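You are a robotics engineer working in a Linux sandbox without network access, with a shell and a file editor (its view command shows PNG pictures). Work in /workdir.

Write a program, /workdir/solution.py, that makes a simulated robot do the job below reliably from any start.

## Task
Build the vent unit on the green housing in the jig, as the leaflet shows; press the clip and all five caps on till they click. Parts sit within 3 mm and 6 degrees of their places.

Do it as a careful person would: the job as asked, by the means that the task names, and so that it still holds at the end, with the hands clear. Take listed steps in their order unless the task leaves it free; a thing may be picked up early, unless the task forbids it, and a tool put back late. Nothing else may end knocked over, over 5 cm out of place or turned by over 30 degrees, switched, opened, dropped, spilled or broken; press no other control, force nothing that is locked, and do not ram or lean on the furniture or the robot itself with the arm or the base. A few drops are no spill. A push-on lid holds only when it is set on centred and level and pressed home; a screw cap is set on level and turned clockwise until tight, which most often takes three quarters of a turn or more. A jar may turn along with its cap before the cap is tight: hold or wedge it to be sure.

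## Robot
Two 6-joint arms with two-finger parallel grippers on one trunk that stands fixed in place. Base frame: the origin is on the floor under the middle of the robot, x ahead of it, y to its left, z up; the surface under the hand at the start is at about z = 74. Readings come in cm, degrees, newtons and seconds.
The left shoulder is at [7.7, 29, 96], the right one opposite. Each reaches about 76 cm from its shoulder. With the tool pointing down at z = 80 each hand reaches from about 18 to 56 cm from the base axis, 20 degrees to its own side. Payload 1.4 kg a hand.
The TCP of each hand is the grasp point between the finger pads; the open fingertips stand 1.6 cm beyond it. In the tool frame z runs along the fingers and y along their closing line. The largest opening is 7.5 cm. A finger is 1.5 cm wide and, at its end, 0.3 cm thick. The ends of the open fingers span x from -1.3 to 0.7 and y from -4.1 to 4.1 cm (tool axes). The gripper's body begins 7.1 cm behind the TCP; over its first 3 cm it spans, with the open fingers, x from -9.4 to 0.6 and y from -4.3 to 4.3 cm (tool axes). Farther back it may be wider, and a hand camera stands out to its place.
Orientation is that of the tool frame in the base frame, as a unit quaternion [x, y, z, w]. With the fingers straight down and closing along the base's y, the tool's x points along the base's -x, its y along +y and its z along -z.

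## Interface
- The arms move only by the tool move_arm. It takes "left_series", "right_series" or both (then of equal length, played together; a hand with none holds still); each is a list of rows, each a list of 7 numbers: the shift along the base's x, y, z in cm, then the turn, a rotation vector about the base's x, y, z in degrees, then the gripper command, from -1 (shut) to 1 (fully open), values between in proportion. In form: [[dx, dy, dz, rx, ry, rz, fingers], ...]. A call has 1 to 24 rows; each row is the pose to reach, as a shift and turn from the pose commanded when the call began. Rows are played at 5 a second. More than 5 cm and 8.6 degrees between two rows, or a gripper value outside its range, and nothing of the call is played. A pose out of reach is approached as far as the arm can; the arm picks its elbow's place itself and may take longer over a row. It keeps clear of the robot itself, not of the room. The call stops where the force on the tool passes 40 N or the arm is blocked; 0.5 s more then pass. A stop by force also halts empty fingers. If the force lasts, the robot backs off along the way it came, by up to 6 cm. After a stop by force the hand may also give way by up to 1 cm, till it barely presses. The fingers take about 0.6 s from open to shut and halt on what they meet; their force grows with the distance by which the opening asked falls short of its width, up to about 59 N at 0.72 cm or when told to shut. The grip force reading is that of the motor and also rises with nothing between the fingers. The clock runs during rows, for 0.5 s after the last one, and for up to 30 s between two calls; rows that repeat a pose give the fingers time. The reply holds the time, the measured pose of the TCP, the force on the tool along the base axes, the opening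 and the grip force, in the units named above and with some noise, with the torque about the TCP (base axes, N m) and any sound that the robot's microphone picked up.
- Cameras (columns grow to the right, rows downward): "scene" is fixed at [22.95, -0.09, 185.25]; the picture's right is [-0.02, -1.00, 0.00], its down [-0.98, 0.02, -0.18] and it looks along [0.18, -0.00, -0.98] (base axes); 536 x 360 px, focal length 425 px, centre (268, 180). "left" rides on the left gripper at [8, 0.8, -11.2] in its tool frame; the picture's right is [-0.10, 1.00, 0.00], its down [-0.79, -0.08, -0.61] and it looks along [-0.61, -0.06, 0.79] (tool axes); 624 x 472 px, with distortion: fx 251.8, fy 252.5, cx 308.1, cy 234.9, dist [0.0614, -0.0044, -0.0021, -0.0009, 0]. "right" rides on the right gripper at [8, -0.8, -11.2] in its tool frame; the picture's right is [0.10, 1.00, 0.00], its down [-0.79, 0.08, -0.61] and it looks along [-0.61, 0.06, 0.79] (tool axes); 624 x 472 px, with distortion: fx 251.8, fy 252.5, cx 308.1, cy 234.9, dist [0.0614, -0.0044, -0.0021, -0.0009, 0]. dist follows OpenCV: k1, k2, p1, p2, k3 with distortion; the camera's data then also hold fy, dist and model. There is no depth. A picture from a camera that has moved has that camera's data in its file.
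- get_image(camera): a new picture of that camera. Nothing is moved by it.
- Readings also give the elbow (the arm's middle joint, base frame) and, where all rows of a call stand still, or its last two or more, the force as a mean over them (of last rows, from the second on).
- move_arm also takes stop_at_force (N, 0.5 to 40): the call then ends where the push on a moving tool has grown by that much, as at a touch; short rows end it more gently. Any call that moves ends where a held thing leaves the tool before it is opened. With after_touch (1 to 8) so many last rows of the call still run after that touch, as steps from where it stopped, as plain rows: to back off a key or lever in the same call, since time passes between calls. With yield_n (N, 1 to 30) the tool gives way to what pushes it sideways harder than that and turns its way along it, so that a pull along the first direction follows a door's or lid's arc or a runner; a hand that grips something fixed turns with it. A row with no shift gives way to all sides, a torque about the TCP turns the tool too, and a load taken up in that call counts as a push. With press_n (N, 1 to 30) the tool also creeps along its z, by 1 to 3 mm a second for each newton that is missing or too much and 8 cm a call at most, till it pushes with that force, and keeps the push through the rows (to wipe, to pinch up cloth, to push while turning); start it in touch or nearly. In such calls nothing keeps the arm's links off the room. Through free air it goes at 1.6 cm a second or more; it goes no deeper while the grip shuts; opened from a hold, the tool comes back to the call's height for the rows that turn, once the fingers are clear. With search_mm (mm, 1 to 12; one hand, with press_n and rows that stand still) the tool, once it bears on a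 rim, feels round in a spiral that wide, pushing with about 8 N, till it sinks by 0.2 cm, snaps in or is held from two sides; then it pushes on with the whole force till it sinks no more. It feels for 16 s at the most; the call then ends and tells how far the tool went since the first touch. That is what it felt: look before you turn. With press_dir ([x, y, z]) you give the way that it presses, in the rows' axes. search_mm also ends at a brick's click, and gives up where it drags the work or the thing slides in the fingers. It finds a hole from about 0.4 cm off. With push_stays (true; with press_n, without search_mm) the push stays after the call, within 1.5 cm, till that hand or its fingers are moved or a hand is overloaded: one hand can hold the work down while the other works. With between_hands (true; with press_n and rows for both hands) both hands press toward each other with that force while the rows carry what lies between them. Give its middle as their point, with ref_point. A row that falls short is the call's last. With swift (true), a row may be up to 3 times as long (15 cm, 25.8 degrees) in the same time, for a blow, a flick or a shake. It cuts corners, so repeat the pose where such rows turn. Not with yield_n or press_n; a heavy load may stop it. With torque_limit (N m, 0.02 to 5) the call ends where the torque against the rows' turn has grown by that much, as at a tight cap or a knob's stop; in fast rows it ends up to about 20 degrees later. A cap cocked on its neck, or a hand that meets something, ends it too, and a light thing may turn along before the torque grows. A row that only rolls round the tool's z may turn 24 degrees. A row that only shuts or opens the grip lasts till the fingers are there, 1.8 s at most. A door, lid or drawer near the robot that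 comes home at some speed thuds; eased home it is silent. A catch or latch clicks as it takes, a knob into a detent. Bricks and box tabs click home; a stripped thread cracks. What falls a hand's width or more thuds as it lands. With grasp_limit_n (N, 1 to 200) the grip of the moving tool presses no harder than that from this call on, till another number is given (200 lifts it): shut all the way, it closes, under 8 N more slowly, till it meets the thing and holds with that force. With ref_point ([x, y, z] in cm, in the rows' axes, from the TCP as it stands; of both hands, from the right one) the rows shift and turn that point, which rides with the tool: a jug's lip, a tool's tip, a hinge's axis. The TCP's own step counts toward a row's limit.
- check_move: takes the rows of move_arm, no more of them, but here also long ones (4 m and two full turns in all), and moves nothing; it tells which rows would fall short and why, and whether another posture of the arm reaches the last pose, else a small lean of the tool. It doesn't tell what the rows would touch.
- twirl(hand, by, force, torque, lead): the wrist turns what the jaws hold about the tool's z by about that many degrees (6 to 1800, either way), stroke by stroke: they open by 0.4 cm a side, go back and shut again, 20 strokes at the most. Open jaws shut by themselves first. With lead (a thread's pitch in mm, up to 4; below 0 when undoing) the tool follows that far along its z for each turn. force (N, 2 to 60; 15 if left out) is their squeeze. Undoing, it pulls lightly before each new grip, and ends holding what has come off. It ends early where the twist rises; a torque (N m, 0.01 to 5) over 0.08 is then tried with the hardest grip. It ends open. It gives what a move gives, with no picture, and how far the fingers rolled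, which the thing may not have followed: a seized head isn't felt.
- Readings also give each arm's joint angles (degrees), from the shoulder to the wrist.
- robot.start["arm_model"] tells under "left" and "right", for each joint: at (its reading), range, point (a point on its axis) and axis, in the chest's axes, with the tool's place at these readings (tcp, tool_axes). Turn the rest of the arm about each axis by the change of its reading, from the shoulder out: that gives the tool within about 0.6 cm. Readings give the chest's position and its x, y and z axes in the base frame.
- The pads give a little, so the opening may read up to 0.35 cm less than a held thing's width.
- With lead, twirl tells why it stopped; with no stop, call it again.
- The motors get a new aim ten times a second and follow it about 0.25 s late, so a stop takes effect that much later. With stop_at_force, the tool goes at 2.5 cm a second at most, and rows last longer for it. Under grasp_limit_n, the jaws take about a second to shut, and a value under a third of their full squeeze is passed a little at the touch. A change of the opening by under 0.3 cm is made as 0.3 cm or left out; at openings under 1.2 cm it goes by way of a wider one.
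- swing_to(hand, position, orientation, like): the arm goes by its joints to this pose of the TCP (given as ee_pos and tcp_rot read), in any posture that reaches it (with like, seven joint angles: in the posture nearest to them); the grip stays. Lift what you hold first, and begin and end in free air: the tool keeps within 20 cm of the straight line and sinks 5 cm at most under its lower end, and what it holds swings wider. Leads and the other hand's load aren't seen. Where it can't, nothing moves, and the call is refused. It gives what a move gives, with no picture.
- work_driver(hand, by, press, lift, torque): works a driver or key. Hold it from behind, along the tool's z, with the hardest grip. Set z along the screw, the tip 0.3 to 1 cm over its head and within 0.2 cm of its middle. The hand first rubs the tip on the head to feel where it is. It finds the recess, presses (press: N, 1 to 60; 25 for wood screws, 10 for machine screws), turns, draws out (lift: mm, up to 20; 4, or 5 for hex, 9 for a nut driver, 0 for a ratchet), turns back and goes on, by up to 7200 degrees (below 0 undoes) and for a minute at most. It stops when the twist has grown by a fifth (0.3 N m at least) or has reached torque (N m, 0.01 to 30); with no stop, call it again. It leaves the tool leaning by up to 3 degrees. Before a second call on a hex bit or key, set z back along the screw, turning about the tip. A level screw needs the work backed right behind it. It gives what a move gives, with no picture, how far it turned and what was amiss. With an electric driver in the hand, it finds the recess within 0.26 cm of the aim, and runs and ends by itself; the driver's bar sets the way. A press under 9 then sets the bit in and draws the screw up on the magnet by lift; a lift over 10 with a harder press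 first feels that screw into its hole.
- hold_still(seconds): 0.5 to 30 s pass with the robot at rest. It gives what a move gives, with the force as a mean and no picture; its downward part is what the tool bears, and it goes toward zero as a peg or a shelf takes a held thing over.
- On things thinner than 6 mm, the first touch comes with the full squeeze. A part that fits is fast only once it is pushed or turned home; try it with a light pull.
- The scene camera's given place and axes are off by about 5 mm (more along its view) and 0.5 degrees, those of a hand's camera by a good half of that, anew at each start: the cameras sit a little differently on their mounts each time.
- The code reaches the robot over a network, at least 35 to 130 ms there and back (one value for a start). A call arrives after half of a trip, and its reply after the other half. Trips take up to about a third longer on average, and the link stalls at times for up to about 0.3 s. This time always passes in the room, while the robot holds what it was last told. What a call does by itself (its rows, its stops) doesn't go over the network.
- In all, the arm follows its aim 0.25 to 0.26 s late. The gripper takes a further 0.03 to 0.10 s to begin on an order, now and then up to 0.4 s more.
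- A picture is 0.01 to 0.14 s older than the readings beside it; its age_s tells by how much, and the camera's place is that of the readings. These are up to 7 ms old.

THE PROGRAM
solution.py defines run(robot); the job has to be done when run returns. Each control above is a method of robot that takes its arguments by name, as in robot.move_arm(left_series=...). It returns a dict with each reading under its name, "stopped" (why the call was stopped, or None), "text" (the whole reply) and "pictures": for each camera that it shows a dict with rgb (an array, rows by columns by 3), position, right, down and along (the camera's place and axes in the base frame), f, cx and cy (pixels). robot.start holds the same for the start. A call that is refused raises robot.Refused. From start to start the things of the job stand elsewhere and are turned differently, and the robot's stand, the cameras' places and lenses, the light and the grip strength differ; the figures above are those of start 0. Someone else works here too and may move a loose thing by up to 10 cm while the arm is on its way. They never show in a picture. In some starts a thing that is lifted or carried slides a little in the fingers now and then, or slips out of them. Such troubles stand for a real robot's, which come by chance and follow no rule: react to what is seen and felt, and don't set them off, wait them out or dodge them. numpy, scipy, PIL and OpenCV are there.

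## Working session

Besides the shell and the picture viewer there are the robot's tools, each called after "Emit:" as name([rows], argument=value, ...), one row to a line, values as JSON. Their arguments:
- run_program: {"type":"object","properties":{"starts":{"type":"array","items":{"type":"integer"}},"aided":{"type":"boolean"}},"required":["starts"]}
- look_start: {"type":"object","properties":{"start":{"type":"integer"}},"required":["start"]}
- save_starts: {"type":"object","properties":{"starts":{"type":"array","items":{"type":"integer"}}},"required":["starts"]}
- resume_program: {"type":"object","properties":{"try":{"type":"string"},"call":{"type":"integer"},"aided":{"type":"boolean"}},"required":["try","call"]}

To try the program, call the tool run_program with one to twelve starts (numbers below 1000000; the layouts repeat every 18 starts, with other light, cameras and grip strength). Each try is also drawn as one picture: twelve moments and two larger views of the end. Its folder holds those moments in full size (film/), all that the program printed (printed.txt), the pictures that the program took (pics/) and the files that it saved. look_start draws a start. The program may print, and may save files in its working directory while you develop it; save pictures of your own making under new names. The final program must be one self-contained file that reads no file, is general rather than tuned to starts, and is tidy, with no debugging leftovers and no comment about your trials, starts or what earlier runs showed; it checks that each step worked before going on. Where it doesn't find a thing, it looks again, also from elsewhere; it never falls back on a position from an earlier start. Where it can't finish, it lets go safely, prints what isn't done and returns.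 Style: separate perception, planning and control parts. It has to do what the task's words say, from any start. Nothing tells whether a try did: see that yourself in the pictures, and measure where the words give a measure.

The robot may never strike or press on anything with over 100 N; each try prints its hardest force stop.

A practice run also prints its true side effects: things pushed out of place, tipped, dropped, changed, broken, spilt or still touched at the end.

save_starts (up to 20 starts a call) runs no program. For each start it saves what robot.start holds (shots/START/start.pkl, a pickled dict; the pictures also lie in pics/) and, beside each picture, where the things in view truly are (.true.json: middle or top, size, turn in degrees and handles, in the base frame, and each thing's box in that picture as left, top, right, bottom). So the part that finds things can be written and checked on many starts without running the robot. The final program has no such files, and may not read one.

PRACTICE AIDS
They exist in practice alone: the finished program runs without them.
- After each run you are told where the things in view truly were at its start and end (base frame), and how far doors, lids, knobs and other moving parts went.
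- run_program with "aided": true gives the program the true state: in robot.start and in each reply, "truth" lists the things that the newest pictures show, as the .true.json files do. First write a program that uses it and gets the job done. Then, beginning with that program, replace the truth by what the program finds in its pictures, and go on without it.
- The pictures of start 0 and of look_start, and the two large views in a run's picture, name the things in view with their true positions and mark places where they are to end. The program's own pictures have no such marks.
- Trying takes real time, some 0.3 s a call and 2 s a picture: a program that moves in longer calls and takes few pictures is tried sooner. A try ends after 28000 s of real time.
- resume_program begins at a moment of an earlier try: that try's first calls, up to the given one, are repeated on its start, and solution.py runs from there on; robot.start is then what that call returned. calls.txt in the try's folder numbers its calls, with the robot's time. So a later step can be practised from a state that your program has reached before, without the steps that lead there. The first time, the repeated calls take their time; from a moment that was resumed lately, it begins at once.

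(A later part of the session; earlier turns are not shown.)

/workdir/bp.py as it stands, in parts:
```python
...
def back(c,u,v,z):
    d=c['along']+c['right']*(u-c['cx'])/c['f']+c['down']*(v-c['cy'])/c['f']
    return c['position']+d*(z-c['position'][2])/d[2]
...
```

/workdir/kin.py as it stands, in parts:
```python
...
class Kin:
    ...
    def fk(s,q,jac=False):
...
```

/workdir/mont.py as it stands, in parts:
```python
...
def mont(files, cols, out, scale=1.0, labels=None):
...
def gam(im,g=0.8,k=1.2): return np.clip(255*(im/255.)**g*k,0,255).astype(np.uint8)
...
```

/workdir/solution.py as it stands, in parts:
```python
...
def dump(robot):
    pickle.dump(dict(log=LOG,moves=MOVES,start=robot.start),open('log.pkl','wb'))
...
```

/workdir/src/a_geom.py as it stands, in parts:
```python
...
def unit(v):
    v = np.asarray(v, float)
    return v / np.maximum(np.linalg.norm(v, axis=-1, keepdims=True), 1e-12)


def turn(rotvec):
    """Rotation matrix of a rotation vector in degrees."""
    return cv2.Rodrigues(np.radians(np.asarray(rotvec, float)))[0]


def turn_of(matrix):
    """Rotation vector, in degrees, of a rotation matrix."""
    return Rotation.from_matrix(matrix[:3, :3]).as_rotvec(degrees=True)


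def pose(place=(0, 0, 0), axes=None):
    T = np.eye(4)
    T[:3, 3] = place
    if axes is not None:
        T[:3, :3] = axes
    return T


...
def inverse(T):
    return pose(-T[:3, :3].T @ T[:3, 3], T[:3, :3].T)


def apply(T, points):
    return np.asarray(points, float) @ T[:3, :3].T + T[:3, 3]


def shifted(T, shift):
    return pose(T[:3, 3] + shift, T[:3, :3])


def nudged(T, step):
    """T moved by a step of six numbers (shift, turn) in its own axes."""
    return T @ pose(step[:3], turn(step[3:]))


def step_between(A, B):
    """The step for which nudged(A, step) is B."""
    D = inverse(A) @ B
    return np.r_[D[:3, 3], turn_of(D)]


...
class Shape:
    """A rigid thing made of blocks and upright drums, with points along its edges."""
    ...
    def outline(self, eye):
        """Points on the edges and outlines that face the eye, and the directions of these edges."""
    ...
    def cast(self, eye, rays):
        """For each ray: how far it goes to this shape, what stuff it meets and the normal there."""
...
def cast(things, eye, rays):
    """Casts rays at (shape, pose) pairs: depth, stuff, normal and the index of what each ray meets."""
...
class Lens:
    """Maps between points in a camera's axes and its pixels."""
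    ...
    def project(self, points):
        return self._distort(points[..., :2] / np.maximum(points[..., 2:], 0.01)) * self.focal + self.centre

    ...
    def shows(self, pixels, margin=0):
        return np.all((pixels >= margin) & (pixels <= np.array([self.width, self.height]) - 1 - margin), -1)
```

View /workdir/v/a.png

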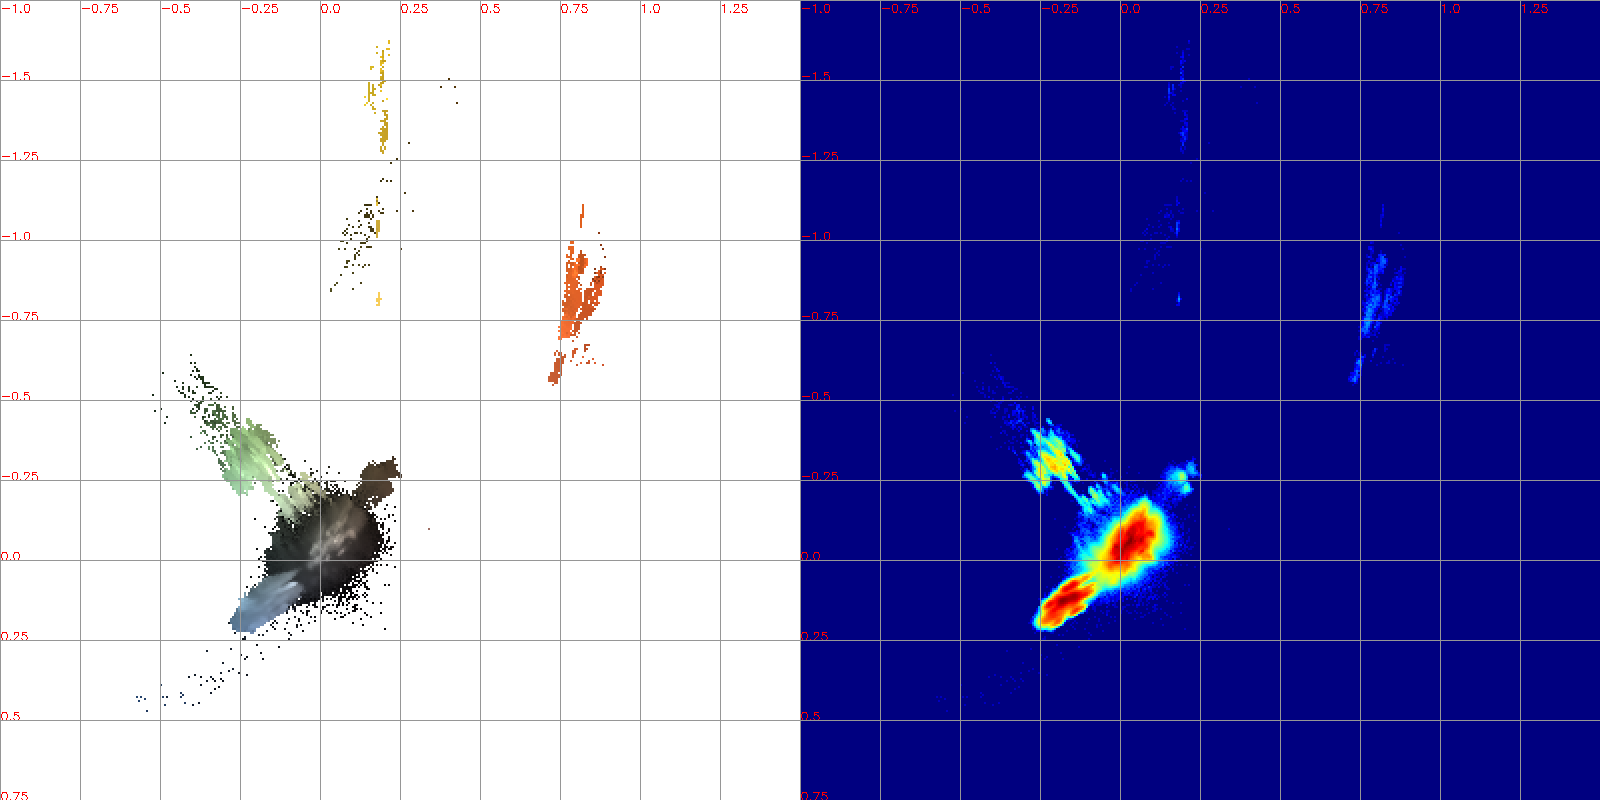

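```bash
cd /workdir; cat > src/b_shapes.py <<'E'
# ======================================================================================
# Shapes of the things.  Each stands on z = 0 of its own axes.
# ======================================================================================

ANY, TABLE, GREEN, METAL, DARK, WHITE, YELLOW, BRASS, ORANGE, BLUE, PLEATS, STEEL = range(12)
QUARTERS = (0, 90, 180, 270)

DIM = dict(plate=9.5, plate_top=0.8, screw=8.7, screw_r=0.45, base=7.0, floor=1.2, post_in=4.3, post_top=3.6, pin=5.65, pin_r=0.3,
           pin_top=6.0, spindle_r=0.3, spindle_top=4.3, stop_in=7.05, stop_out=8.0, stop_a=4.05, stop_b=6.6, stop_top=1.85,
           rib=3.7, rib1=6.75, rib2=5.95, rib3=5.7)


def jig_solids(d=DIM):
    g = namedtuple("G", d)(**d)
    solids = [box((-g.plate, g.plate), (-g.plate, g.plate), (0, g.plate_top), METAL),
              box((-g.base, g.base), (-g.base, g.base), (g.plate_top, g.floor), GREEN),
              Drum(0, 0, g.spindle_r, g.floor, g.spindle_top, STEEL)]
    for yaw in QUARTERS:
        x, y = turn([0, 0, yaw])[:2, :2] @ [1, 1]
        solids += [box((g.post_in, g.base), (g.post_in, g.base), (g.floor, g.post_top), GREEN, yaw),
                   Drum(g.pin * x, g.pin * y, g.pin_r, g.post_top, g.pin_top, GREEN)]
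        for side in (-1, 1):
            solids += [box((g.stop_in, g.stop_out), (side * g.stop_a, side * g.stop_b), (g.plate_top, g.stop_top), DARK, yaw),
                       box((g.rib1, g.base), (side * g.rib, side * g.post_in), (g.floor, g.post_top), GREEN, yaw),
                       box((g.rib3, g.rib2), (side * g.rib, side * g.post_in), (g.floor, g.post_top), GREEN, yaw)]
    return solids


E
cat > src/c_vision.py <<'E'
# ======================================================================================
# Perception: pictures, edges and fits
# ======================================================================================

TABLE_TINT = np.array([-0.18, 0.14])
# For each stuff, the ranges of log(red / green), log(blue / green) and brightness (the table's is 1).
LOOKS = {
    ANY: ((-9, 9), (-9, 9), (0.001, 99)),
    TABLE: ((-0.32, -0.09), (0.06, 0.26), (0.4, 1.9)),
    GREEN: ((-0.55, -0.09), (-0.75, -0.17), (0.25, 3.0)),
    METAL: ((-0.06, 0.14), (-0.15, 0.06), (0.65, 4.0)),
    DARK: ((-0.2, 0.25), (-0.25, 0.2), (0.001, 0.6)),
    WHITE: ((-0.05, 0.15), (-0.17, 0.05), (0.85, 4.0)),
    YELLOW: ((0.05, 0.35), (-3.0, -0.6), (0.5, 3.0)),
    BRASS: ((0.1, 0.6), (-2.5, -0.4), (0.15, 3.0)),
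    ORANGE: ((0.55, 1.5), (-2.0, -0.4), (0.2, 2.0)),
    BLUE: ((-1.5, -0.38), (0.28, 0.8), (0.15, 1.6)),
    PLEATS: ((-0.12, 0.2), (-0.25, 0.08), (0.15, 2.0)),
    STEEL: ((-0.25, 0.15), (-0.35, 0.1), (0.4, 3.0)),
}
LOOK_RANGES = np.array([[a, b, np.log(light)] for a, b, light in LOOKS.values()], np.float32)
LOOK_MARGINS = np.array([0.04, 0.04, 0.15], np.float32)


def tint_of(rgb):
    logs = np.log(np.maximum(rgb, 0) + 4)
    return np.stack([logs[..., 0] - logs[..., 1], logs[..., 2] - logs[..., 1], logs[..., 1]], -1)


class Picture:
    """A camera's picture, with its colours measured against those of the table."""

    def __init__(self, data):
        self.lens = Lens(data)
        self.rgb = data["rgb"].astype(np.float32)
        axes = Rotation.from_matrix(np.array([data["right"], data["down"], data["along"]]).T).as_matrix()
        self.given = pose(data["position"], axes)
        self.smooth = cv2.GaussianBlur(self.rgb, (0, 0), 0.7)
        tint = tint_of(cv2.resize(self.rgb, None, fx=0.25, fy=0.25, interpolation=cv2.INTER_AREA)).reshape(-1, 3)
        table = tint[(np.abs(tint[:, :2] - TABLE_TINT).max(1) < 0.1) & (tint[:, 2] > np.log(50))]
        self.balance = np.zeros(3, np.float32) + [0, 0, np.log(100)]
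        if len(table) > 100:
            self.balance = np.median(table, 0) - np.r_[TABLE_TINT, 0]

    def likeness(self, rgb, stuff):
        """From 0 to 1: how well colours go with a stuff."""
        tint, ranges = tint_of(rgb) - self.balance, LOOK_RANGES[stuff]
        beyond = np.maximum(np.maximum(ranges[..., 0] - tint, tint - ranges[..., 1]), 0) / LOOK_MARGINS
        return np.exp(-0.5 * (beyond ** 2).sum(-1))

    def map_of(self, stuff):
        return self.likeness(self.smooth, stuff).astype(np.float32)

    def colours(self, pixels):
        pixels = np.asarray(pixels, np.float32)
        rows = pixels.reshape(len(pixels), -1, 2)
        found = cv2.remap(self.rgb, rows[..., 0], rows[..., 1], cv2.INTER_CUBIC, borderMode=cv2.BORDER_REPLICATE)
        return found.reshape(pixels.shape[:-1] + (3,))


class Edges:
    """Edge points of some things that a camera ought to see, and where its picture has them."""

    STEP = 0.5
    SIDE = 2.0

    def __init__(self, picture, camera, things, wanted):
        self.picture = picture
        lens, eye = picture.lens, camera[:3, 3]
        points, ways, ids = [], [], []
        for k in wanted:
            shape, T = things[k]
            p, w, facing = shape.outline(apply(inverse(T), eye))
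            points.append(apply(T, p[facing]))
            ways.append(w[facing] @ T[:3, :3].T)
            ids.append(np.flatnonzero(facing))
        points, ways, ids = np.vstack(points), np.vstack(ways), np.concatenate(ids)
        seen = apply(inverse(camera), points)
        pixels = lens.project(seen)
        along = lens.project(seen + 0.01 * ways @ camera[:3, :3]) - pixels
        keep = (seen[:, 2] > 2) & lens.shows(pixels, 5) & (np.linalg.norm(along, axis=1) * seen[:, 2] > 0.6)
        distance = np.linalg.norm(seen, axis=1)
        keep[keep] = cast(things, eye, unit(points[keep] - eye))[0] > distance[keep] - 0.12
        points, pixels, along, distance, ids = points[keep], pixels[keep], unit(along[keep]), distance[keep], ids[keep]
        across = np.stack([-along[:, 1], along[:, 0]], 1)
        probes = pixels + np.array([-2.4, -0.5, 0.5, 2.4])[:, None, None] * across
        rays = lens.rays(probes).reshape(-1, 3) @ camera[:3, :3].T
        depth, stuff, normal, index = (a.reshape((4, len(points)) + a.shape[1:]) for a in cast(things, eye, rays))

        def alike(a, b, cosine):
            return (stuff[a] == stuff[b]) & (((normal[a] * normal[b]).sum(1) > cosine) | (stuff[a] == ANY))

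        own = np.isin(index[1:3], wanted) & (np.abs(depth[1:3] - distance) < 0.6)
        keep = own.any(0) & ~alike(1, 2, 0.8) & alike(0, 1, 0.3) & alike(2, 3, 0.3)
        keep &= depth.min(0) > distance - 1.5
        self.points, self.across, self.ids = points[keep], across[keep], ids[keep]
        self.stuffs = stuff[1:3, keep]
        self.pixels, self.weights = pixels[keep], np.zeros(keep.sum())

    def search(self, to_camera, reach):
        """Looks across each edge, up to reach pixels from where this transform puts it."""
        if not len(self.points):
            return
        start = self.picture.lens.project(apply(to_camera, self.points))
        side = int(self.SIDE / self.STEP)
        count = int(np.ceil(reach / self.STEP)) + side + 1
        offsets = np.arange(-count, count + 1) * self.STEP
        line = start[:, None] + offsets[:, None] * self.across[:, None]
        along = self.across[:, None, ::-1] * [1, -1]
        profile = sum(self.picture.colours(line + k * along) for k in (-1, 0, 1)) / 3
        slope = gaussian_filter1d(profile, 1.3, axis=1, order=1)[:, side:-side] / self.STEP
        before, after, offsets = profile[:, :-2 * side], profile[:, 2 * side:], offsets[side:-side]
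        strength = np.maximum((slope * unit(after - before)).sum(-1), 0)
        fitting = ((0.03 + self.picture.likeness(before, self.stuffs[0][:, None]))
                   * (0.03 + self.picture.likeness(after, self.stuffs[1][:, None])))
        peak = (strength[:, 1:-1] >= strength[:, :-2]) & (strength[:, 1:-1] > strength[:, 2:])
        quality = (strength ** 2 / (strength ** 2 + 7 ** 2) * np.sqrt(fitting))[:, 1:-1] * peak
        best = (quality * np.exp(-0.5 * (offsets[1:-1] / reach) ** 2)).argmax(1)
        each = np.arange(len(best))
        left, middle, right = (strength[each, best + k] for k in range(3))
        shift = np.clip(0.5 * (left - right) / np.minimum(left - 2 * middle + right, -1e-6), -0.5, 0.5)
        self.pixels = start + (offsets[best + 1] + shift * self.STEP)[:, None] * self.across
        self.quality = quality[each, best] * self.picture.lens.shows(self.pixels, 3)
        self.weights = self.quality * np.where(self.stuffs[0] == self.stuffs[1], 0.4, 1.0)
        self.contrast = (after - before)[each, best + 1, 1]

    def misses(self, to_camera):
        return ((self.picture.lens.project(apply(to_camera, self.points)) - self.pixels) * self.across).sum(1)

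    def support(self, to_camera, within=1.0):
        """The share of the edges between different stuffs that the picture bears out."""
        plain = self.stuffs[0] != self.stuffs[1]
        if not plain.any():
            return 0.0
        return float(np.mean(((np.abs(self.misses(to_camera)) < within) & (self.weights > 0.25))[plain]))


def robust_fit(misses, weights, start, spread, scale, rounds=4):
    """Minimises weighted misses, discounting those beyond scale, with a prior of that spread about zero.

    Returns the solution and its covariance.
    """
    x, prior = np.array(start, float), np.diag(1 / np.square(spread))
    for _ in range(rounds):
        r = misses(x)
        J = np.stack([(misses(x + 1e-3 * e) - r) / 1e-3 for e in np.eye(len(x))], 1)
        w = weights / (1 + (r / scale) ** 2) ** 2 / max(scale, 1.0) ** 2
        normal = J.T @ (J * w[:, None]) + prior
        x -= np.linalg.solve(normal, J.T @ (w * r) + prior @ x)
    return x, np.linalg.inv(normal)


def fit_camera(picture, camera, things, wanted, reach=8.0, spread=(0.5, 0.5, 0.5, 2, 2, 2)):
    """The camera's pose among things whose poses are known.  Returns it, its covariance and its edges."""
    step, covariance, edges = np.zeros(6), None, None
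    reaches = [r for r in (16, 11, 8, 5, 3.5) if r <= reach] + [2.5, 1.5]
    for r in reaches:
        if edges is None or r in (8, 2.5):
            edges = Edges(picture, nudged(camera, step), things, wanted)
        edges.search(inverse(nudged(camera, step)), r)
        step, covariance = robust_fit(lambda x: edges.misses(inverse(nudged(camera, x))), edges.weights,
                                      step, spread, 0.55 * r)
    return nudged(camera, step), covariance, edges


E
cat > build.py <<'E'
import glob,sys
def text(): return ''.join(open(f).read() for f in sorted(glob.glob('/workdir/src/*.py')))
def lib(): open('/workdir/lib.py','w').write(text())
if __name__=='__main__':
    lib()
    if len(sys.argv)>1:
        t=text().rstrip()+'\n'
        for f in sys.argv[1:]:
            if f!='final': t+='\n\n'+open(f).read()
        open('/workdir/solution.py','w').write(t)
E
cat > dv.py <<'E'
import build; build.lib()
from lib import *
from mont import *
import pickle,time
np.set_printoptions(precision=2,suppress=True,linewidth=170)
FLOOR=Shape([box((-200,200),(-200,200),(-1,0),TABLE)],spacing=100)
def draw(pic,cam,edges_list,s=3,crop=True,pad=25,found=False):
    im=gam(np.ascontiguousarray(pic.rgb[...,::-1]).astype(np.uint8)); im=cv2.resize(im,None,fx=s,fy=s,interpolation=cv2.INTER_CUBIC); A=[]
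    for e in edges_list:
        e,T=e if isinstance(e,tuple) else (e,inverse(cam))
        if not len(e.points): continue
        uv=pic.lens.project(apply(T,e.points)); m=e.misses(T); A.append(uv)
        for p,w,r in zip(e.pixels if found else uv,e.weights,m):
            c=(0,255,255) if w>.2 and abs(r)<.6 else (0,0,255) if w>.2 else (255,0,255)
            cv2.circle(im,tuple(int(v) for v in np.round(((p+.5)*s-.5)*8)),8,c,-1,cv2.LINE_AA,3)
    if crop and A:
        A=np.vstack(A); lo=np.maximum(A.min(0)-pad,0).astype(int)*s; hi=(A.max(0)+pad).astype(int)*s; im=im[lo[1]:hi[1],lo[0]:hi[0]]
    return cv2.rotate(im,cv2.ROTATE_180)
E
cat > t1.py <<'E'
from dv import *
def coarse(pic,cam,things):
    u,v=np.meshgrid(np.arange(2,624,4)-.5,np.arange(2,472,4)-.5); rays=pic.lens.rays(np.stack([u,v],-1).reshape(-1,2))
    st=cast(things,cam[:3,3],rays@cam[:3,:3].T)[1]
    G=cv2.GaussianBlur(pic.map_of(GREEN),(0,0),2); M=cv2.GaussianBlur(pic.map_of(TABLE),(0,0),2)
    rg=rays[st==GREEN][::2]; rm=rays[(st==METAL)|(st==DARK)][::2]
    def score(w):
        R=turn(w); out=0
        for r,mp in((rg,2*G-1),(rm,.5-G-M)):
            p=pic.lens.project(r@R); out+=map_coordinates(mp,[p[:,1],p[:,0]],order=0,cval=0).sum()
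        return out
    best=np.zeros(3)
    for st_,n in((3,2),(1,1),(.4,1)):
        best=max((best+st_*np.array(k) for k in itertools.product(range(-n,n+1),repeat=3)),key=score)
    return nudged(cam,np.r_[0,0,0,best])
if __name__=='__main__':
  jig=Shape(jig_solids()); out={}
  for run,H in(('004_start1',[41.8,15.3,74]),('004_start0',[51.8,5.3,74])):
    D=pickle.load(open(f'runs/{run}/log.pkl','rb'))['log']; things=[(jig,pose(H)),(FLOOR,pose([0,0,74]))]; ims=[]
    for k,l in enumerate(D):
        pic=Picture(l['pictures'][l['cam']]); c0=coarse(pic,pic.given,things); t0=time.time()
        cam,cov,e=fit_camera(pic,c0,things,[0],11,(1,1,1,3,3,3))
        cam,cov,e=fit_camera(pic,cam,things,[0],3.5,(1,1,1,3,3,3))
        m=e.misses(inverse(cam)); ok=(e.weights>.25)&(abs(m)<1)
        if k%4==0 or e.support(inverse(cam))<.6: print(k,l['cam'],cam[:3,3]-pic.given[:3,3],turn_of(cam[:3,:3]@pic.given[:3,:3].T),len(m),'sup %.2f rms %.2f t %.2f'%(e.support(inverse(cam)),m[ok].std(),time.time()-t0))
        out[run,k]=(cam,e.support(inverse(cam)))
        if k in(11,22,17,30): ims.append(draw(pic,cam,[e],3))
    mont(ims,2,f'v/{run}.png')
  pickle.dump(out,open('cams.pkl','wb'))
E
python3 t1.py
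```

```text
0 left [0.43 0.53 0.23] [0.12 0.58 0.11] 699 sup 0.87 rms 0.46 t 0.26
4 left [0.19 0.53 0.18] [ 0.08  0.61 -0.22] 666 sup 0.86 rms 0.41 t 0.26
8 left [-0.06  0.44  0.39] [-0.06  0.67 -0.24] 856 sup 0.89 rms 0.37 t 0.38
12 left [-0.3   0.46  0.36] [ 0.17  1.41 -0.32] 977 sup 0.92 rms 0.39 t 0.36
16 left [0.06 0.33 0.55] [-0.09  1.4  -0.23] 748 sup 0.87 rms 0.42 t 0.26
20 left [-0.28  0.17  0.26] [ 0.17  1.67 -0.09] 742 sup 0.81 rms 0.42 t 0.26
24 right [-0.51 -0.16 -0.02] [ 0.26  3.03 -3.41] 620 sup 0.87 rms 0.43 t 0.28
28 right [-0.52 -0.76 -0.28] [-0.63  3.31 -3.41] 671 sup 0.77 rms 0.40 t 0.28
32 right [-0.79 -0.9  -0.23] [-1.04  2.97 -3.79] 953 sup 0.76 rms 0.38 t 0.41
36 right [-0.86 -0.9  -0.11] [-1.29  3.84 -3.44] 1016 sup 0.76 rms 0.40 t 0.34
40 right [-0.89 -1.18 -0.12] [-1.79  3.23 -3.63] 1087 sup 0.83 rms 0.38 t 0.39
0 left [-0.8  -0.87  0.2 ] [-1.06 -5.57  1.24] 1029 sup 0.91 rms 0.42 t 0.36
4 left [-0.72 -1.02 -0.26] [-2.29 -5.09  1.44] 557 sup 0.90 rms 0.40 t 0.19
8 left [-0.49 -0.69 -0.24] [-1.49 -5.49  1.45] 902 sup 0.89 rms 0.41 t 0.30
12 left [-0.99 -0.58 -1.18] [-1.96 -5.95  1.29] 809 sup 0.91 rms 0.38 t 0.38
16 left [-0.69 -0.95 -0.74] [-3.68 -4.76  1.24] 1013 sup 0.87 rms 0.41 t 0.38
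20 left [-0.67 -0.81 -0.36] [-3.59 -5.55  1.33] 906 sup 0.88 rms 0.42 t 0.38
24 right [ 0.65 -1.26  0.12] [-2.23  0.87  4.26] 782 sup 0.86 rms 0.42 t 0.27
28 right [ 0.65 -1.19  0.07] [-2.52  0.51  4.25] 716 sup 0.89 rms 0.39 t 0.27
32 right [ 0.76 -1.01  0.36] [-1.45  0.56  4.4 ] 880 sup 0.80 rms 0.43 t 0.37
36 right [ 1.18 -0.7   0.13] [-0.83  0.42  4.31] 605 sup 0.94 rms 0.37 t 0.28
40 right [ 1.   -0.16  0.02] [ 0.01 -0.32  4.11] 1054 sup 0.74 rms 0.39 t 0.38
```

View /workdir/v/004_start1.png

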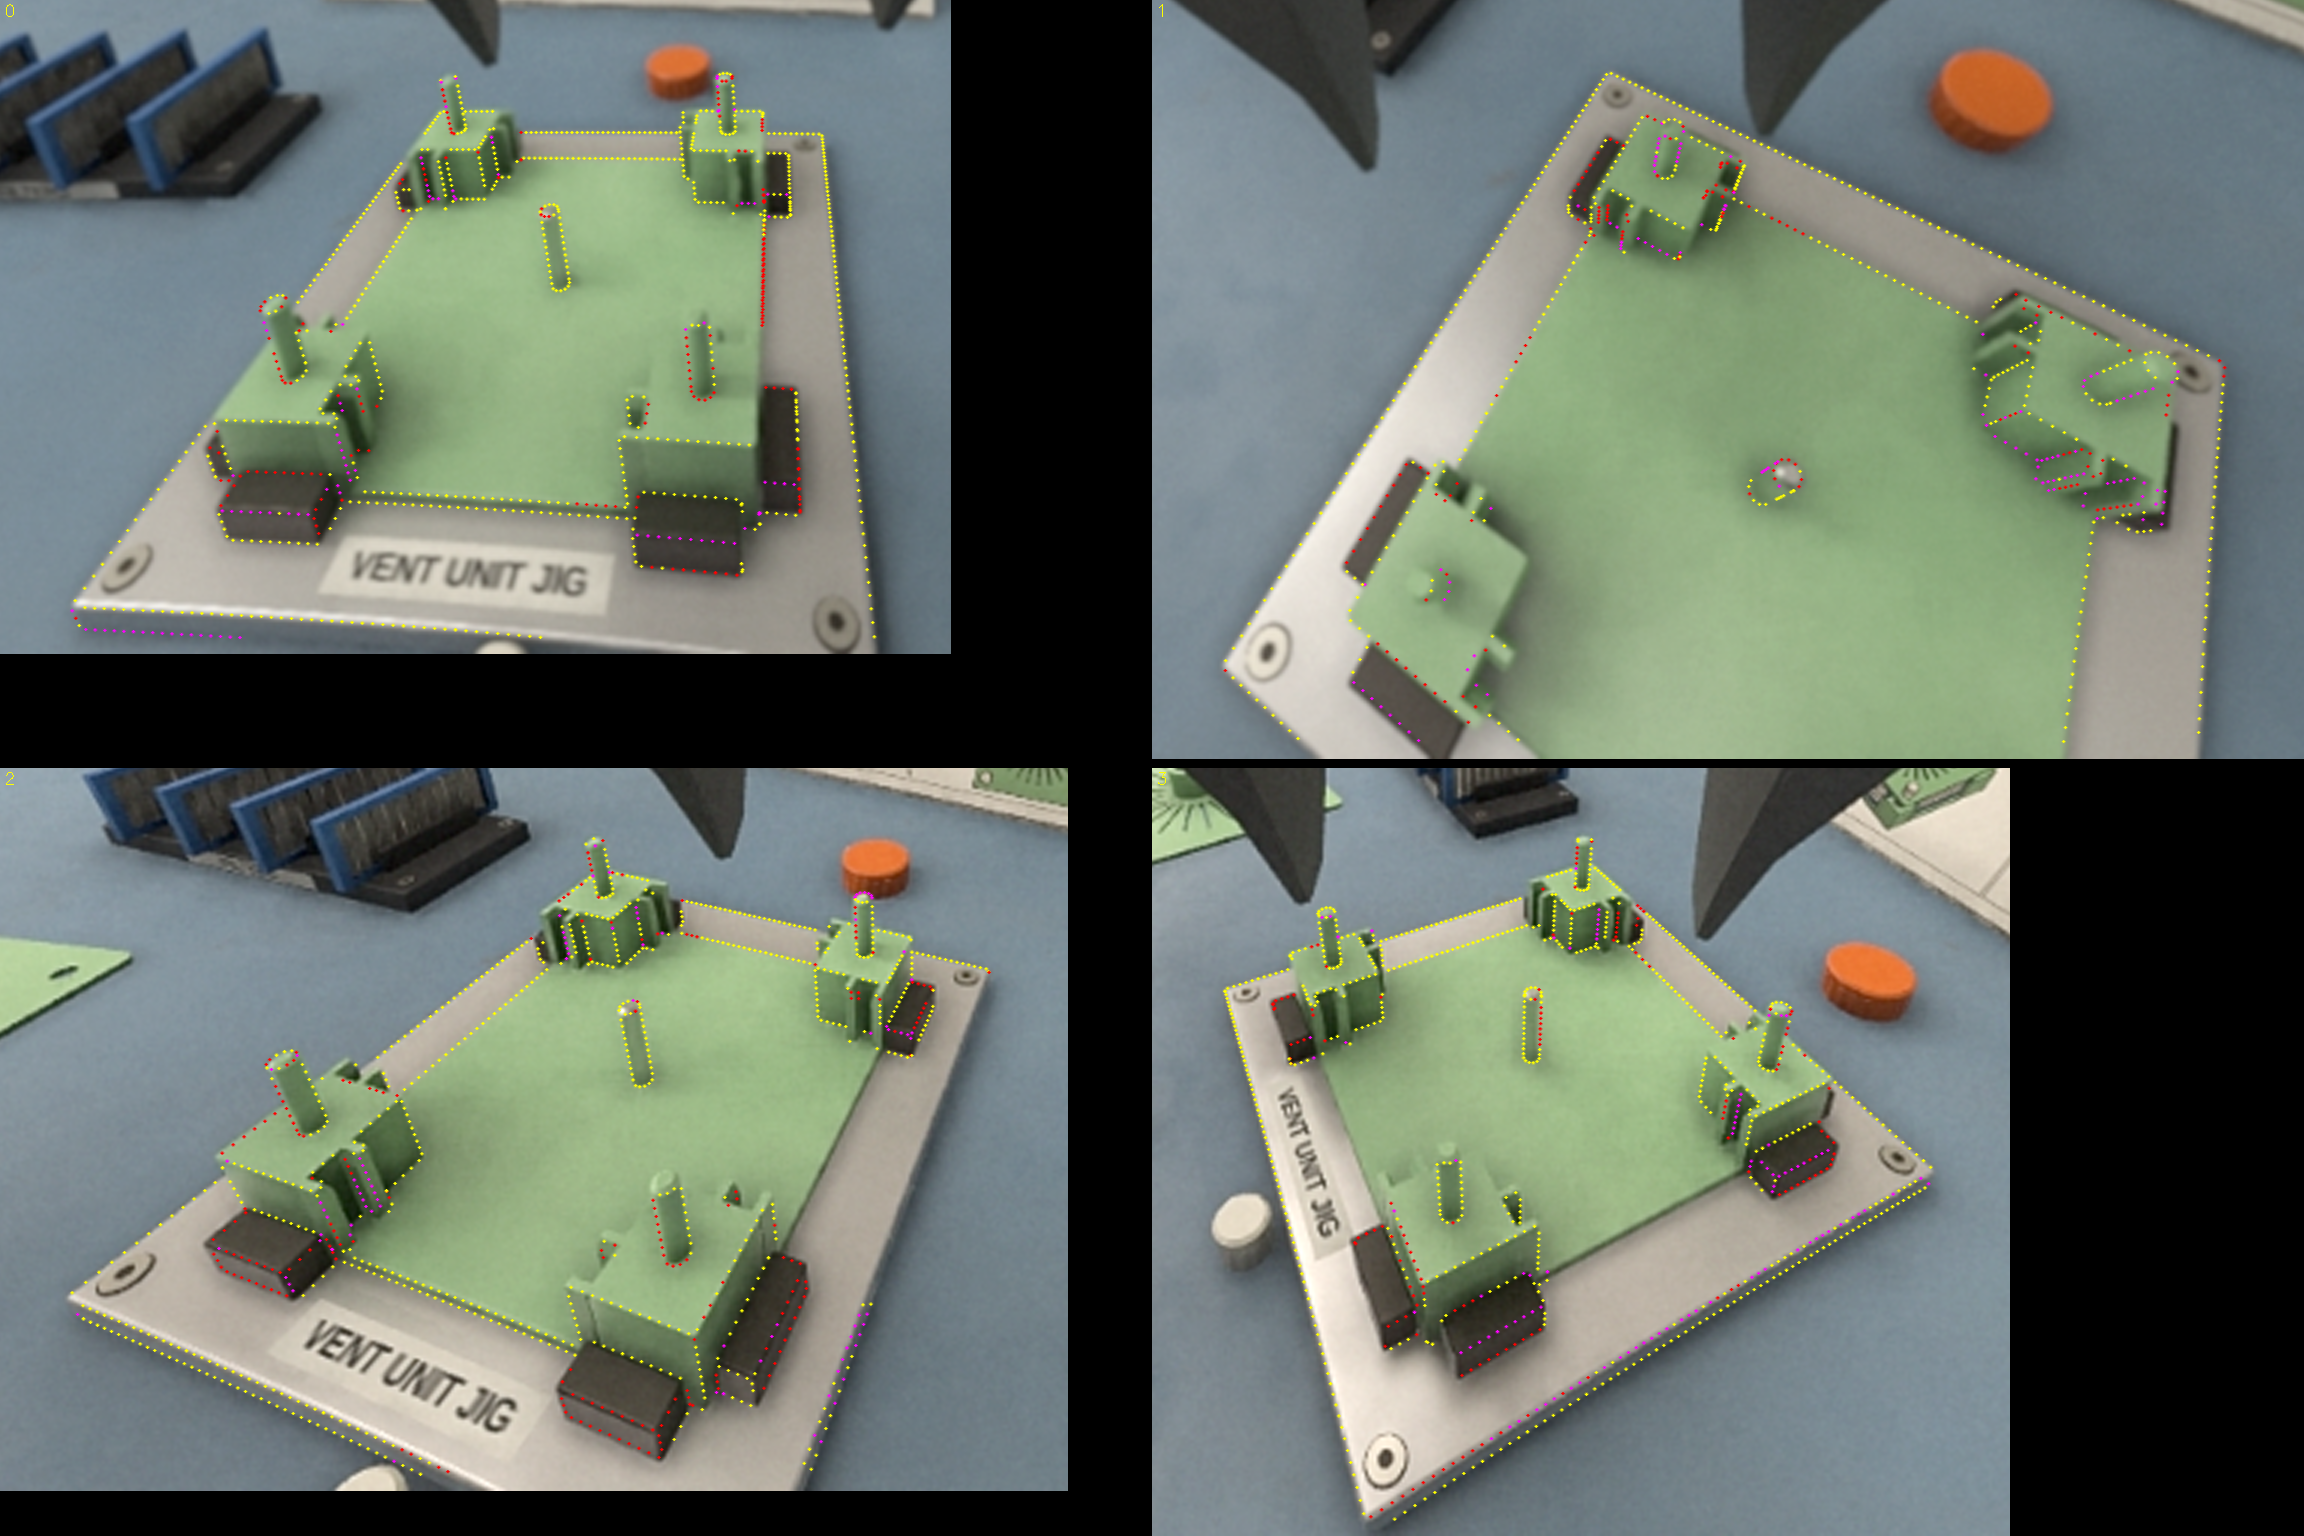

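```bash
cd /workdir; cat > ba.py <<'E'
from dv import *
def bundle(views,make,dim,free,others=lambda v:[],iters=3,extra=(),reach=2.5,spread=None):
    """views: dicts with pic, cam (pose in shape axes), grp. Refines dims and poses."""
    dim=dict(dim); groups=sorted(set(v['grp'] for v in views)); ex={(g,n):0. for g in groups for n in extra}
    for it in range(iters):
        S=Shape(make(dim)); Sd=[Shape(make({**dim,k:dim[k]+1e-3})) for k in free]
        n=len(free)+len(ex); N=np.zeros((n,n)); b=np.zeros(n); back=[]; allr=[]
        for v in views:
            pic,cam=v['pic'],v['cam']; e=Edges(pic,cam,[(S,np.eye(4))]+others(v),[0]); Ti=inverse(cam); e.search(Ti,reach if it==0 else 1.5); v['e']=e
            if len(e.points)<10: back.append(None); continue
            r=e.misses(Ti); pr=lambda X,T=Ti:(pic.lens.project(apply(T,X))*e.across).sum(1); p0=pr(e.points)
            Jc=np.stack([(pr(e.points,inverse(nudged(cam,1e-3*u)))-p0)/1e-3 for u in np.eye(6)],1)
            Jd=np.zeros((len(r),n))
            for j,s in enumerate(Sd):
                X=s.outline(cam[:3,3])[0]
                if len(X)==len(S.outline(cam[:3,3])[0]): Jd[:,j]=np.clip((pr(X[e.ids])-p0)/1e-3,-99,99)
            xy=(pic.lens.project(apply(Ti,e.points))-pic.lens.centre)
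            for j,(g,nm) in enumerate(ex):
                if g!=v['grp']: continue
                col={'bias':np.tanh(e.contrast/30),'f':(xy*e.across).sum(1)/100,'cx':e.across[:,0],'cy':e.across[:,1],'k1':(xy*e.across).sum(1)*(xy**2).sum(1)/252**2/100}[nm]
                Jd[:,len(free)+j]=col; r=r+col*ex[g,nm]
            w=e.weights/(1+(r/.7)**2)**2; allr.append(r[e.weights>.25])
            A=Jc.T@(Jc*w[:,None])+(np.diag(1/np.square(spread)) if spread is not None else 1e-3*np.eye(6)); B=Jc.T@(Jd*w[:,None]); a=Jc.T@(w*r); Ai=np.linalg.inv(A)
            N+=Jd.T@(Jd*w[:,None])-B.T@Ai@B; b+=Jd.T@(w*r)-B.T@Ai@a; back.append((Ai,B,a))
        N+=np.eye(n)*1.0; dx=-np.linalg.solve(N,b)
        for v,t in zip(views,back):
            if t: v['cam']=nudged(v['cam'],-t[0]@(t[2]+t[1]@dx))
        for k,d in zip(free,dx): dim[k]+=d
        for k,d in zip(ex,dx[len(free):]): ex[k]+=d
        r=np.concatenate(allr); print(it,'mad %.3f'%(1.48*np.median(abs(r))),flush=True)
    sd=np.sqrt(np.diag(np.linalg.inv(N)))
    print(', '.join(f'{k}={dim[k]:.3f}'+(f'(±{s:.2f})' if s>.03 else '') for k,s in zip(free,sd)))
    for g in groups:
        if extra: print(g,{n:round(float(ex[g,n]),3) for n in extra})
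    return dim
if __name__=='__main__':
    cams=pickle.load(open('cams.pkl','rb')); views=[]
    for run,H in(('004_start1',[41.8,15.3,74]),('004_start0',[51.8,5.3,74])):
        for k,l in enumerate(pickle.load(open(f'runs/{run}/log.pkl','rb'))['log']):
            if k%2==0: views.append(dict(pic=Picture(l['pictures'][l['cam']]),cam=inverse(pose(H))@cams[run,k][0],grp=(run,l['cam'])))
    free=[k for k in DIM if k not in('base','screw','screw_r','plate_top')]
    d=bundle(views,jig_solids,DIM,free,lambda v:[(FLOOR,np.eye(4))],4,('bias',))
    d=bundle(views,jig_solids,d,free,lambda v:[(FLOOR,np.eye(4))],3,('bias','f','cx','cy','k1'))
E
time python3 ba.py
```

```text
0 mad 0.438
1 mad 0.303
2 mad 0.271
3 mad 0.262
plate=9.447, floor=1.160, post_in=4.266, post_top=3.623, pin=5.613, pin_r=0.291, pin_top=5.931, spindle_r=0.300, spindle_top=4.252, stop_in=7.070, stop_out=8.054, stop_a=4.048, stop_b=6.589, stop_top=1.980, rib=3.700, rib1=6.711, rib2=5.933, rib3=5.708
('004_start0', 'left') {'bias': -0.202}
('004_start0', 'right') {'bias': -0.164}
('004_start1', 'left') {'bias': -0.21}
('004_start1', 'right') {'bias': -0.103}
0 mad 0.342
1 mad 0.263
2 mad 0.256
plate=9.446, floor=1.159, post_in=4.264, post_top=3.625, pin=5.609, pin_r=0.290, pin_top=5.935, spindle_r=0.300, spindle_top=4.253, stop_in=7.072, stop_out=8.054, stop_a=4.048, stop_b=6.588, stop_top=1.983, rib=3.701, rib1=6.682, rib2=5.926, rib3=5.706
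('004_start0', 'left') {'bias': -0.197, 'f': 0.078, 'cx': 0.327, 'cy': -0.534, 'k1': 0.214}
('004_start0', 'right') {'bias': -0.167, 'f': -0.183, 'cx': 0.273, 'cy': -0.815, 'k1': 0.013}
('004_start1', 'left') {'bias': -0.22, 'f': -0.258, 'cx': 0.233, 'cy': -0.078, 'k1': -0.188}
('004_start1', 'right') {'bias': -0.098, 'f': -0.312, 'cx': 0.134, 'cy': -1.065, 'k1': 0.111}
real	0m29.522s
user	0m49.893s
sys	0m0.517s
```

```bash
cd /workdir; python3 - <<'E'
s=open('src/c_vision.py').read()
s=s.replace("""        slope = gaussian_filter1d(profile, 1.3, axis=1, order=1)[:, side:-side] / self.STEP
        before, after, offsets = profile[:, :-2 * side], profile[:, 2 * side:], offsets[side:-side]
        strength = np.maximum((slope * unit(after - before)).sum(-1), 0)
""","""        before, after, offsets = profile[:, :-2 * side], profile[:, 2 * side:], offsets[side:-side]
        light = np.maximum(profile, 1) ** GAMMA
        slope = gaussian_filter1d(light, 1.3, axis=1, order=1)[:, side:-side] / self.STEP
        sharpness = np.maximum((slope * unit(light[:, 2 * side:] - light[:, :-2 * side])).sum(-1), 0)
        strength = sharpness / (GAMMA * np.maximum((before + after).mean(-1) / 2, 20) ** (GAMMA - 1))
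""")
s=s.replace("peak = (strength[:, 1:-1] >= strength[:, :-2]) & (strength[:, 1:-1] > strength[:, 2:])","peak = (sharpness[:, 1:-1] >= sharpness[:, :-2]) & (sharpness[:, 1:-1] > sharpness[:, 2:])")
s=s.replace("(strength[each, best + k] for k in range(3))","(sharpness[each, best + k] for k in range(3))")
s=s.replace("TABLE_TINT = np","GAMMA = 2.2\nTABLE_TINT = np")
open('src/c_vision.py','w').write(s)
s=open('src/b_shapes.py').read()
import re
s=re.sub(r"DIM = dict\(.*?\)\n","""DIM = dict(plate=9.45, plate_top=0.8, base=7.0, floor=1.17, post_in=4.26, post_top=3.62, pin=5.61, pin_r=0.29,
           pin_top=5.93, spindle_r=0.3, spindle_top=4.25, stop_in=7.07, stop_out=8.05, stop_a=4.05, stop_b=6.59, stop_top=1.98,
           rib=3.7, rib1=6.68, rib2=5.93, rib3=5.71)
""",s,flags=re.S,count=1)
open('src/b_shapes.py','w').write(s)
E
python3 t1.py >/dev/null; python3 ba.py
```

```text
0 mad 0.263
1 mad 0.238
2 mad 0.236
3 mad 0.235
plate=9.443, floor=1.157, post_in=4.262, post_top=3.623, pin=5.609, pin_r=0.294, pin_top=5.931, spindle_r=0.297, spindle_top=4.244, stop_in=7.067, stop_out=8.059, stop_a=4.038, stop_b=6.591, stop_top=1.989, rib=3.698, rib1=6.665, rib2=5.929, rib3=5.704
('004_start0', 'left') {'bias': -0.042}
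('004_start0', 'right') {'bias': 0.009}
('004_start1', 'left') {'bias': 0.031}
('004_start1', 'right') {'bias': 0.035}
0 mad 0.246
1 mad 0.240
2 mad 0.241
plate=9.444, floor=1.159, post_in=4.262, post_top=3.628, pin=5.607, pin_r=0.293, pin_top=5.938, spindle_r=0.297, spindle_top=4.250, stop_in=7.068, stop_out=8.059, stop_a=4.039, stop_b=6.591, stop_top=1.991, rib=3.699, rib1=6.665, rib2=5.928, rib3=5.703
('004_start0', 'left') {'bias': -0.033, 'f': 0.191, 'cx': 0.339, 'cy': -0.484, 'k1': 0.235}
('004_start0', 'right') {'bias': 0.011, 'f': -0.127, 'cx': 0.373, 'cy': -0.612, 'k1': 0.008}
('004_start1', 'left') {'bias': 0.032, 'f': -0.111, 'cx': 0.216, 'cy': -0.168, 'k1': -0.08}
('004_start1', 'right') {'bias': 0.038, 'f': -0.208, 'cx': 0.114, 'cy': -1.112, 'k1': 0.146}
```

```bash
cd /workdir; sed -i 's/plate=9.45, plate_top=0.8, base=7.0, floor=1.17/plate=9.445, plate_top=0.8, base=7.0, floor=1.16/; s/stop_a=4.05, stop_b=6.59, stop_top=1.98/stop_a=4.04, stop_b=6.59, stop_top=1.99/; s/rib1=6.68/rib1=6.67/;s/stop_out=8.05/stop_out=8.06/' src/b_shapes.py; python3 t1.py > /dev/null; cat > em.py <<'E'
from dv import *
from kin import Kin
cams=pickle.load(open('cams.pkl','rb'))
def data():
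  for run in('004_start1','004_start0'):
    L=pickle.load(open(f'runs/{run}/log.pkl','rb'))
    for h in('left','right'):
        K=Kin(L['start']['arm_model'][h],np.array(L['start']['chest position'])); rows=[]
        for k,l in enumerate(L['log']):
            if l['cam']!=h: continue
            r=l['read']; q=np.array(r[h+'_joint angles'])[K.idx]; T=pose(r[h+'_ee_pos'],Rotation.from_quat(r[h+'_tcp_rot']).as_matrix())
            G=Picture(l['pictures'][h]).given; p,R,J,P=K.fk(q,True)
            rows.append(dict(q=q,T=T,G=G,C=cams[run,k][0],J=J,P=P,fk=pose(p,R)))
        yield run,h,K,rows
if __name__=='__main__':
  for run,h,K,rows in data():
    print(run,h,'fk-read',np.std([step_between(r['fk'],r['T']) for r in rows],0),np.mean([step_between(r['fk'],r['T']) for r in rows],0))
    M=[inverse(r['T'])@r['G'] for r in rows]; print(' mount',M[0][:3,3],np.std([step_between(M[0],m) for m in M],0)); M=M[0]
    def res(x):
        out=[]
        for r in rows:
            p,R=K.fk(r['q']+x[:6]); T=pose(p,R)@inverse(r['fk'])@r['G']; T=shifted(nudged(T,x[6:12]),x[12:15])
            out.append(np.r_[r['C'][:3,3]-T[:3,3],turn_of(r['C'][:3,:3]@T[:3,:3].T)])
        return np.array(out)
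    s=least_squares(lambda x:np.r_[(res(x)*[1,1,1,.3,.3,.3]).ravel()/.05,x/np.r_[[5]*6,[.3]*3,[.3]*3,[.3]*3]],np.zeros(15))
    print(' off',s.x[:6],'mount',s.x[6:12],'base',s.x[12:],'res',res(s.x).std(0))
    if h=='left' and run[-1]=='1':
        for r,e in zip(rows,res(s.x)):
            Tt=r['C']@inverse(nudged(M,s.x[6:12])); d=np.r_[Tt[:3,3]-r['T'][:3,3]-s.x[12:],np.radians(turn_of(Tt[:3,:3]@r['T'][:3,:3].T))]
            print(r['q'].round(),e,'dq',np.degrees(np.linalg.solve(r['J'],d)),'tcp',d[:3])
E
python3 em.py
```

```text
004_start1 left fk-read [0.03 0.02 0.02 0.06 0.04 0.05] [-0.01  0.01 -0.01 -0.01 -0.02  0.01]
 mount [  7.94   0.84 -11.22] [0.04 0.04 0.04 0.06 0.08 0.06]
 off [-0.16 -0.27  0.73  0.42 -0.6  -0.3 ] mount [ 0.1   0.21 -0.41  0.17  0.29  0.21] base [ 0.49  0.16 -0.09] res [0.06 0.07 0.04 0.12 0.13 0.1 ]
[ 35.  43.  68.  69.  88. -74.] [ 0.04  0.13 -0.05  0.03  0.08  0.22] dq [-0.33 -0.18  0.69  0.45 -0.63 -0.26] tcp [-0.36  0.35 -0.19]
[ 34.  45.  69.  66.  92. -67.] [-0.   -0.1   0.04 -0.13 -0.02 -0.12] dq [-0.05 -0.26  0.76  0.35 -0.63 -0.24] tcp [-0.46  0.14 -0.15]
[ 34.  30.  89.  62.  90. -54.] [ 0.05 -0.04  0.01  0.03 -0.09  0.09] dq [-0.16 -0.3   0.83  0.3  -0.45 -0.21] tcp [-0.45  0.27 -0.15]
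[ 18.  16. 103.  48.  67. -58.] [ 0.04 -0.02  0.01  0.23  0.12  0.05] dq [ 0.06 -0.33  0.78  0.37 -0.35 -0.05] tcp [-0.56  0.04 -0.18]
[ 13.  24. 103.  35.  61. -57.] [ 0.02 -0.1   0.07  0.18 -0.07 -0.1 ] dq [ 0.16 -0.34  0.78  0.34 -0.27 -0.03] tcp [-0.59 -0.06 -0.16]
[  6.  14. 110.  35.  72. -39.] [-0.04 -0.1  -0.02  0.02 -0.04 -0.06] dq [ 0.18 -0.39  0.9   0.3  -0.34 -0.03] tcp [-0.62 -0.16 -0.24]
[ 25.  42.  64.  67.  87. -18.] [-0.08  0.04 -0.01 -0.22  0.11 -0.04] dq [-0.03 -0.47  1.06  0.41 -0.55 -0.24] tcp [-0.59  0.14 -0.1 ]
[ 30.   1. 116.  46.  86. -13.] [-0.05  0.12 -0.05 -0.07 -0.26  0.11] dq [-0.19 -0.61  1.18  0.1  -0.43 -0.21] tcp [-0.55  0.3  -0.27]
[ 11.  22.  94.  54.  86. -21.] [-0.07 -0.02  0.04 -0.12 -0.12 -0.13] dq [ 0.03 -0.6   1.04  0.36 -0.73 -0.26] tcp [-0.66 -0.09 -0.09]
[ 28.  13. 107.  32.  98.  16.] [-0.01  0.1   0.03  0.05  0.1   0.02] dq [-0.1  -0.12  0.5   0.77 -0.53 -0.24] tcp [-0.54  0.21 -0.31]
[ 36.  29.  86.  52. 102.  43.] [0.06 0.04 0.   0.2  0.1  0.11] dq [-0.01  0.03  0.32  0.94 -0.31  0.05] tcp [-0.5   0.26 -0.21]
[ 44.  10. 115.  36. 117.  51.] [0.   0.07 0.02 0.19 0.1  0.04] dq [-0.13  0.1   0.37  0.83 -0.49 -0.15] tcp [-0.44  0.35 -0.36]
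[ 28.   2. 115.  45. 109.  46.] [-0.09  0.01  0.08 -0.07  0.07 -0.16] dq [ 0.16 -0.16  0.53  0.77 -0.56 -0.04] tcp [-0.63  0.05 -0.26]
[10. 54. 51. 82. 85. 36.] [-0.06 -0.01 -0.11 -0.07 -0.34 -0.07] dq [ 0.02 -0.63  1.47 -0.19 -0.53 -0.12] tcp [-0.46 -0.08 -0.02]
[16. 42. 72. 64. 92. 42.] [-0.    0.04 -0.01  0.01  0.1   0.1 ] dq [-0.07 -0.11  0.52  0.75 -0.53 -0.11] tcp [-0.57  0.06 -0.07]
[ 34. -14. 130.  48. 115.  58.] [ 0.02  0.06  0.03 -0.17  0.    0.08] dq [-0.15 -0.2   0.72  0.5  -0.64 -0.1 ] tcp [-0.53  0.22 -0.36]
[14. 40. 75. 64. 91. 42.] [-0.04 -0.07  0.01  0.06 -0.01 -0.08] dq [ 0.13 -0.09  0.44  0.76 -0.49 -0.1 ] tcp [-0.58 -0.1  -0.05]
[ 7. 38. 82. 61. 90. 43.] [ 0.05 -0.04  0.    0.03  0.1  -0.04] dq [ 0.08  0.1   0.22  0.87 -0.49 -0.01] tcp [-0.53 -0.13 -0.06]
[14. 49. 63. 72. 83. 56.] [ 0.12  0.07 -0.04  0.03 -0.13  0.14] dq [-0.1   0.07  0.14  0.73 -0.47 -0.05] tcp [-0.37  0.03  0.  ]
[ 37.   7. 121.  48. 122.  82.] [ 0.11 -0.06  0.   -0.09  0.02  0.18] dq [-0.09  0.1   0.4   0.59 -0.73 -0.02] tcp [-0.49  0.18 -0.29]
[ 34.  38.  76.  62. 123.  82.] [-0.08 -0.09 -0.03  0.02  0.2  -0.06] dq [ 0.02  0.22  0.04  1.08 -0.68 -0.11] tcp [-0.53  0.1  -0.26]
[ 6. 43. 61. 79. 82. 62.] [ 0.03 -0.03 -0.03  0.02 -0.17  0.03] dq [ 0.08 -0.11  0.45  0.55 -0.46  0.02] tcp [-0.42 -0.14 -0.01]
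004_start1 right fk-read [0.03 0.03 0.02 0.07 0.08 0.07] [-0.   -0.   -0.02 -0.01 -0.01  0.02]
 mount [  7.92  -0.78 -11.14] [0.03 0.02 0.04 0.08 0.08 0.05]
 off [-0.11  0.01  0.57  1.08 -0.3   4.25] mount [ 0.03 -0.07 -0.12  0.59  0.01  0.02] base [ 0.47 -0.47  0.01] res [0.05 0.06 0.06 0.06 0.08 0.14]
004_start0 left fk-read [0.03 0.03 0.02 0.06 0.05 0.05] [ 0.   -0.    0.01  0.   -0.    0.  ]
 mount [  7.99   0.81 -11.23] [0.02 0.04 0.04 0.08 0.06 0.04]
 off [ 0.41 -1.76  2.11 -6.46  0.6   1.56] mount [ 0.22  0.1   0.29 -0.26  0.26  0.1 ] base [-1.77  0.09 -0.52] res [0.2  0.11 0.4  0.52 1.   0.14]
004_start0 right fk-read [0.03 0.02 0.02 0.06 0.06 0.06] [ 0.01 -0.01  0.01 -0.01  0.01  0.  ]
 mount [  8.08  -0.77 -11.22] [0.03 0.03 0.04 0.04 0.05 0.04]
 off [ 0.01  0.03  0.77  0.71 -0.62 -4.29] mount [ 0.09  0.11 -0.11 -0.13  0.17  0.07] base [ 0.67 -0.11  0.12] res [0.08 0.14 0.09 0.1  0.07 0.16]
```

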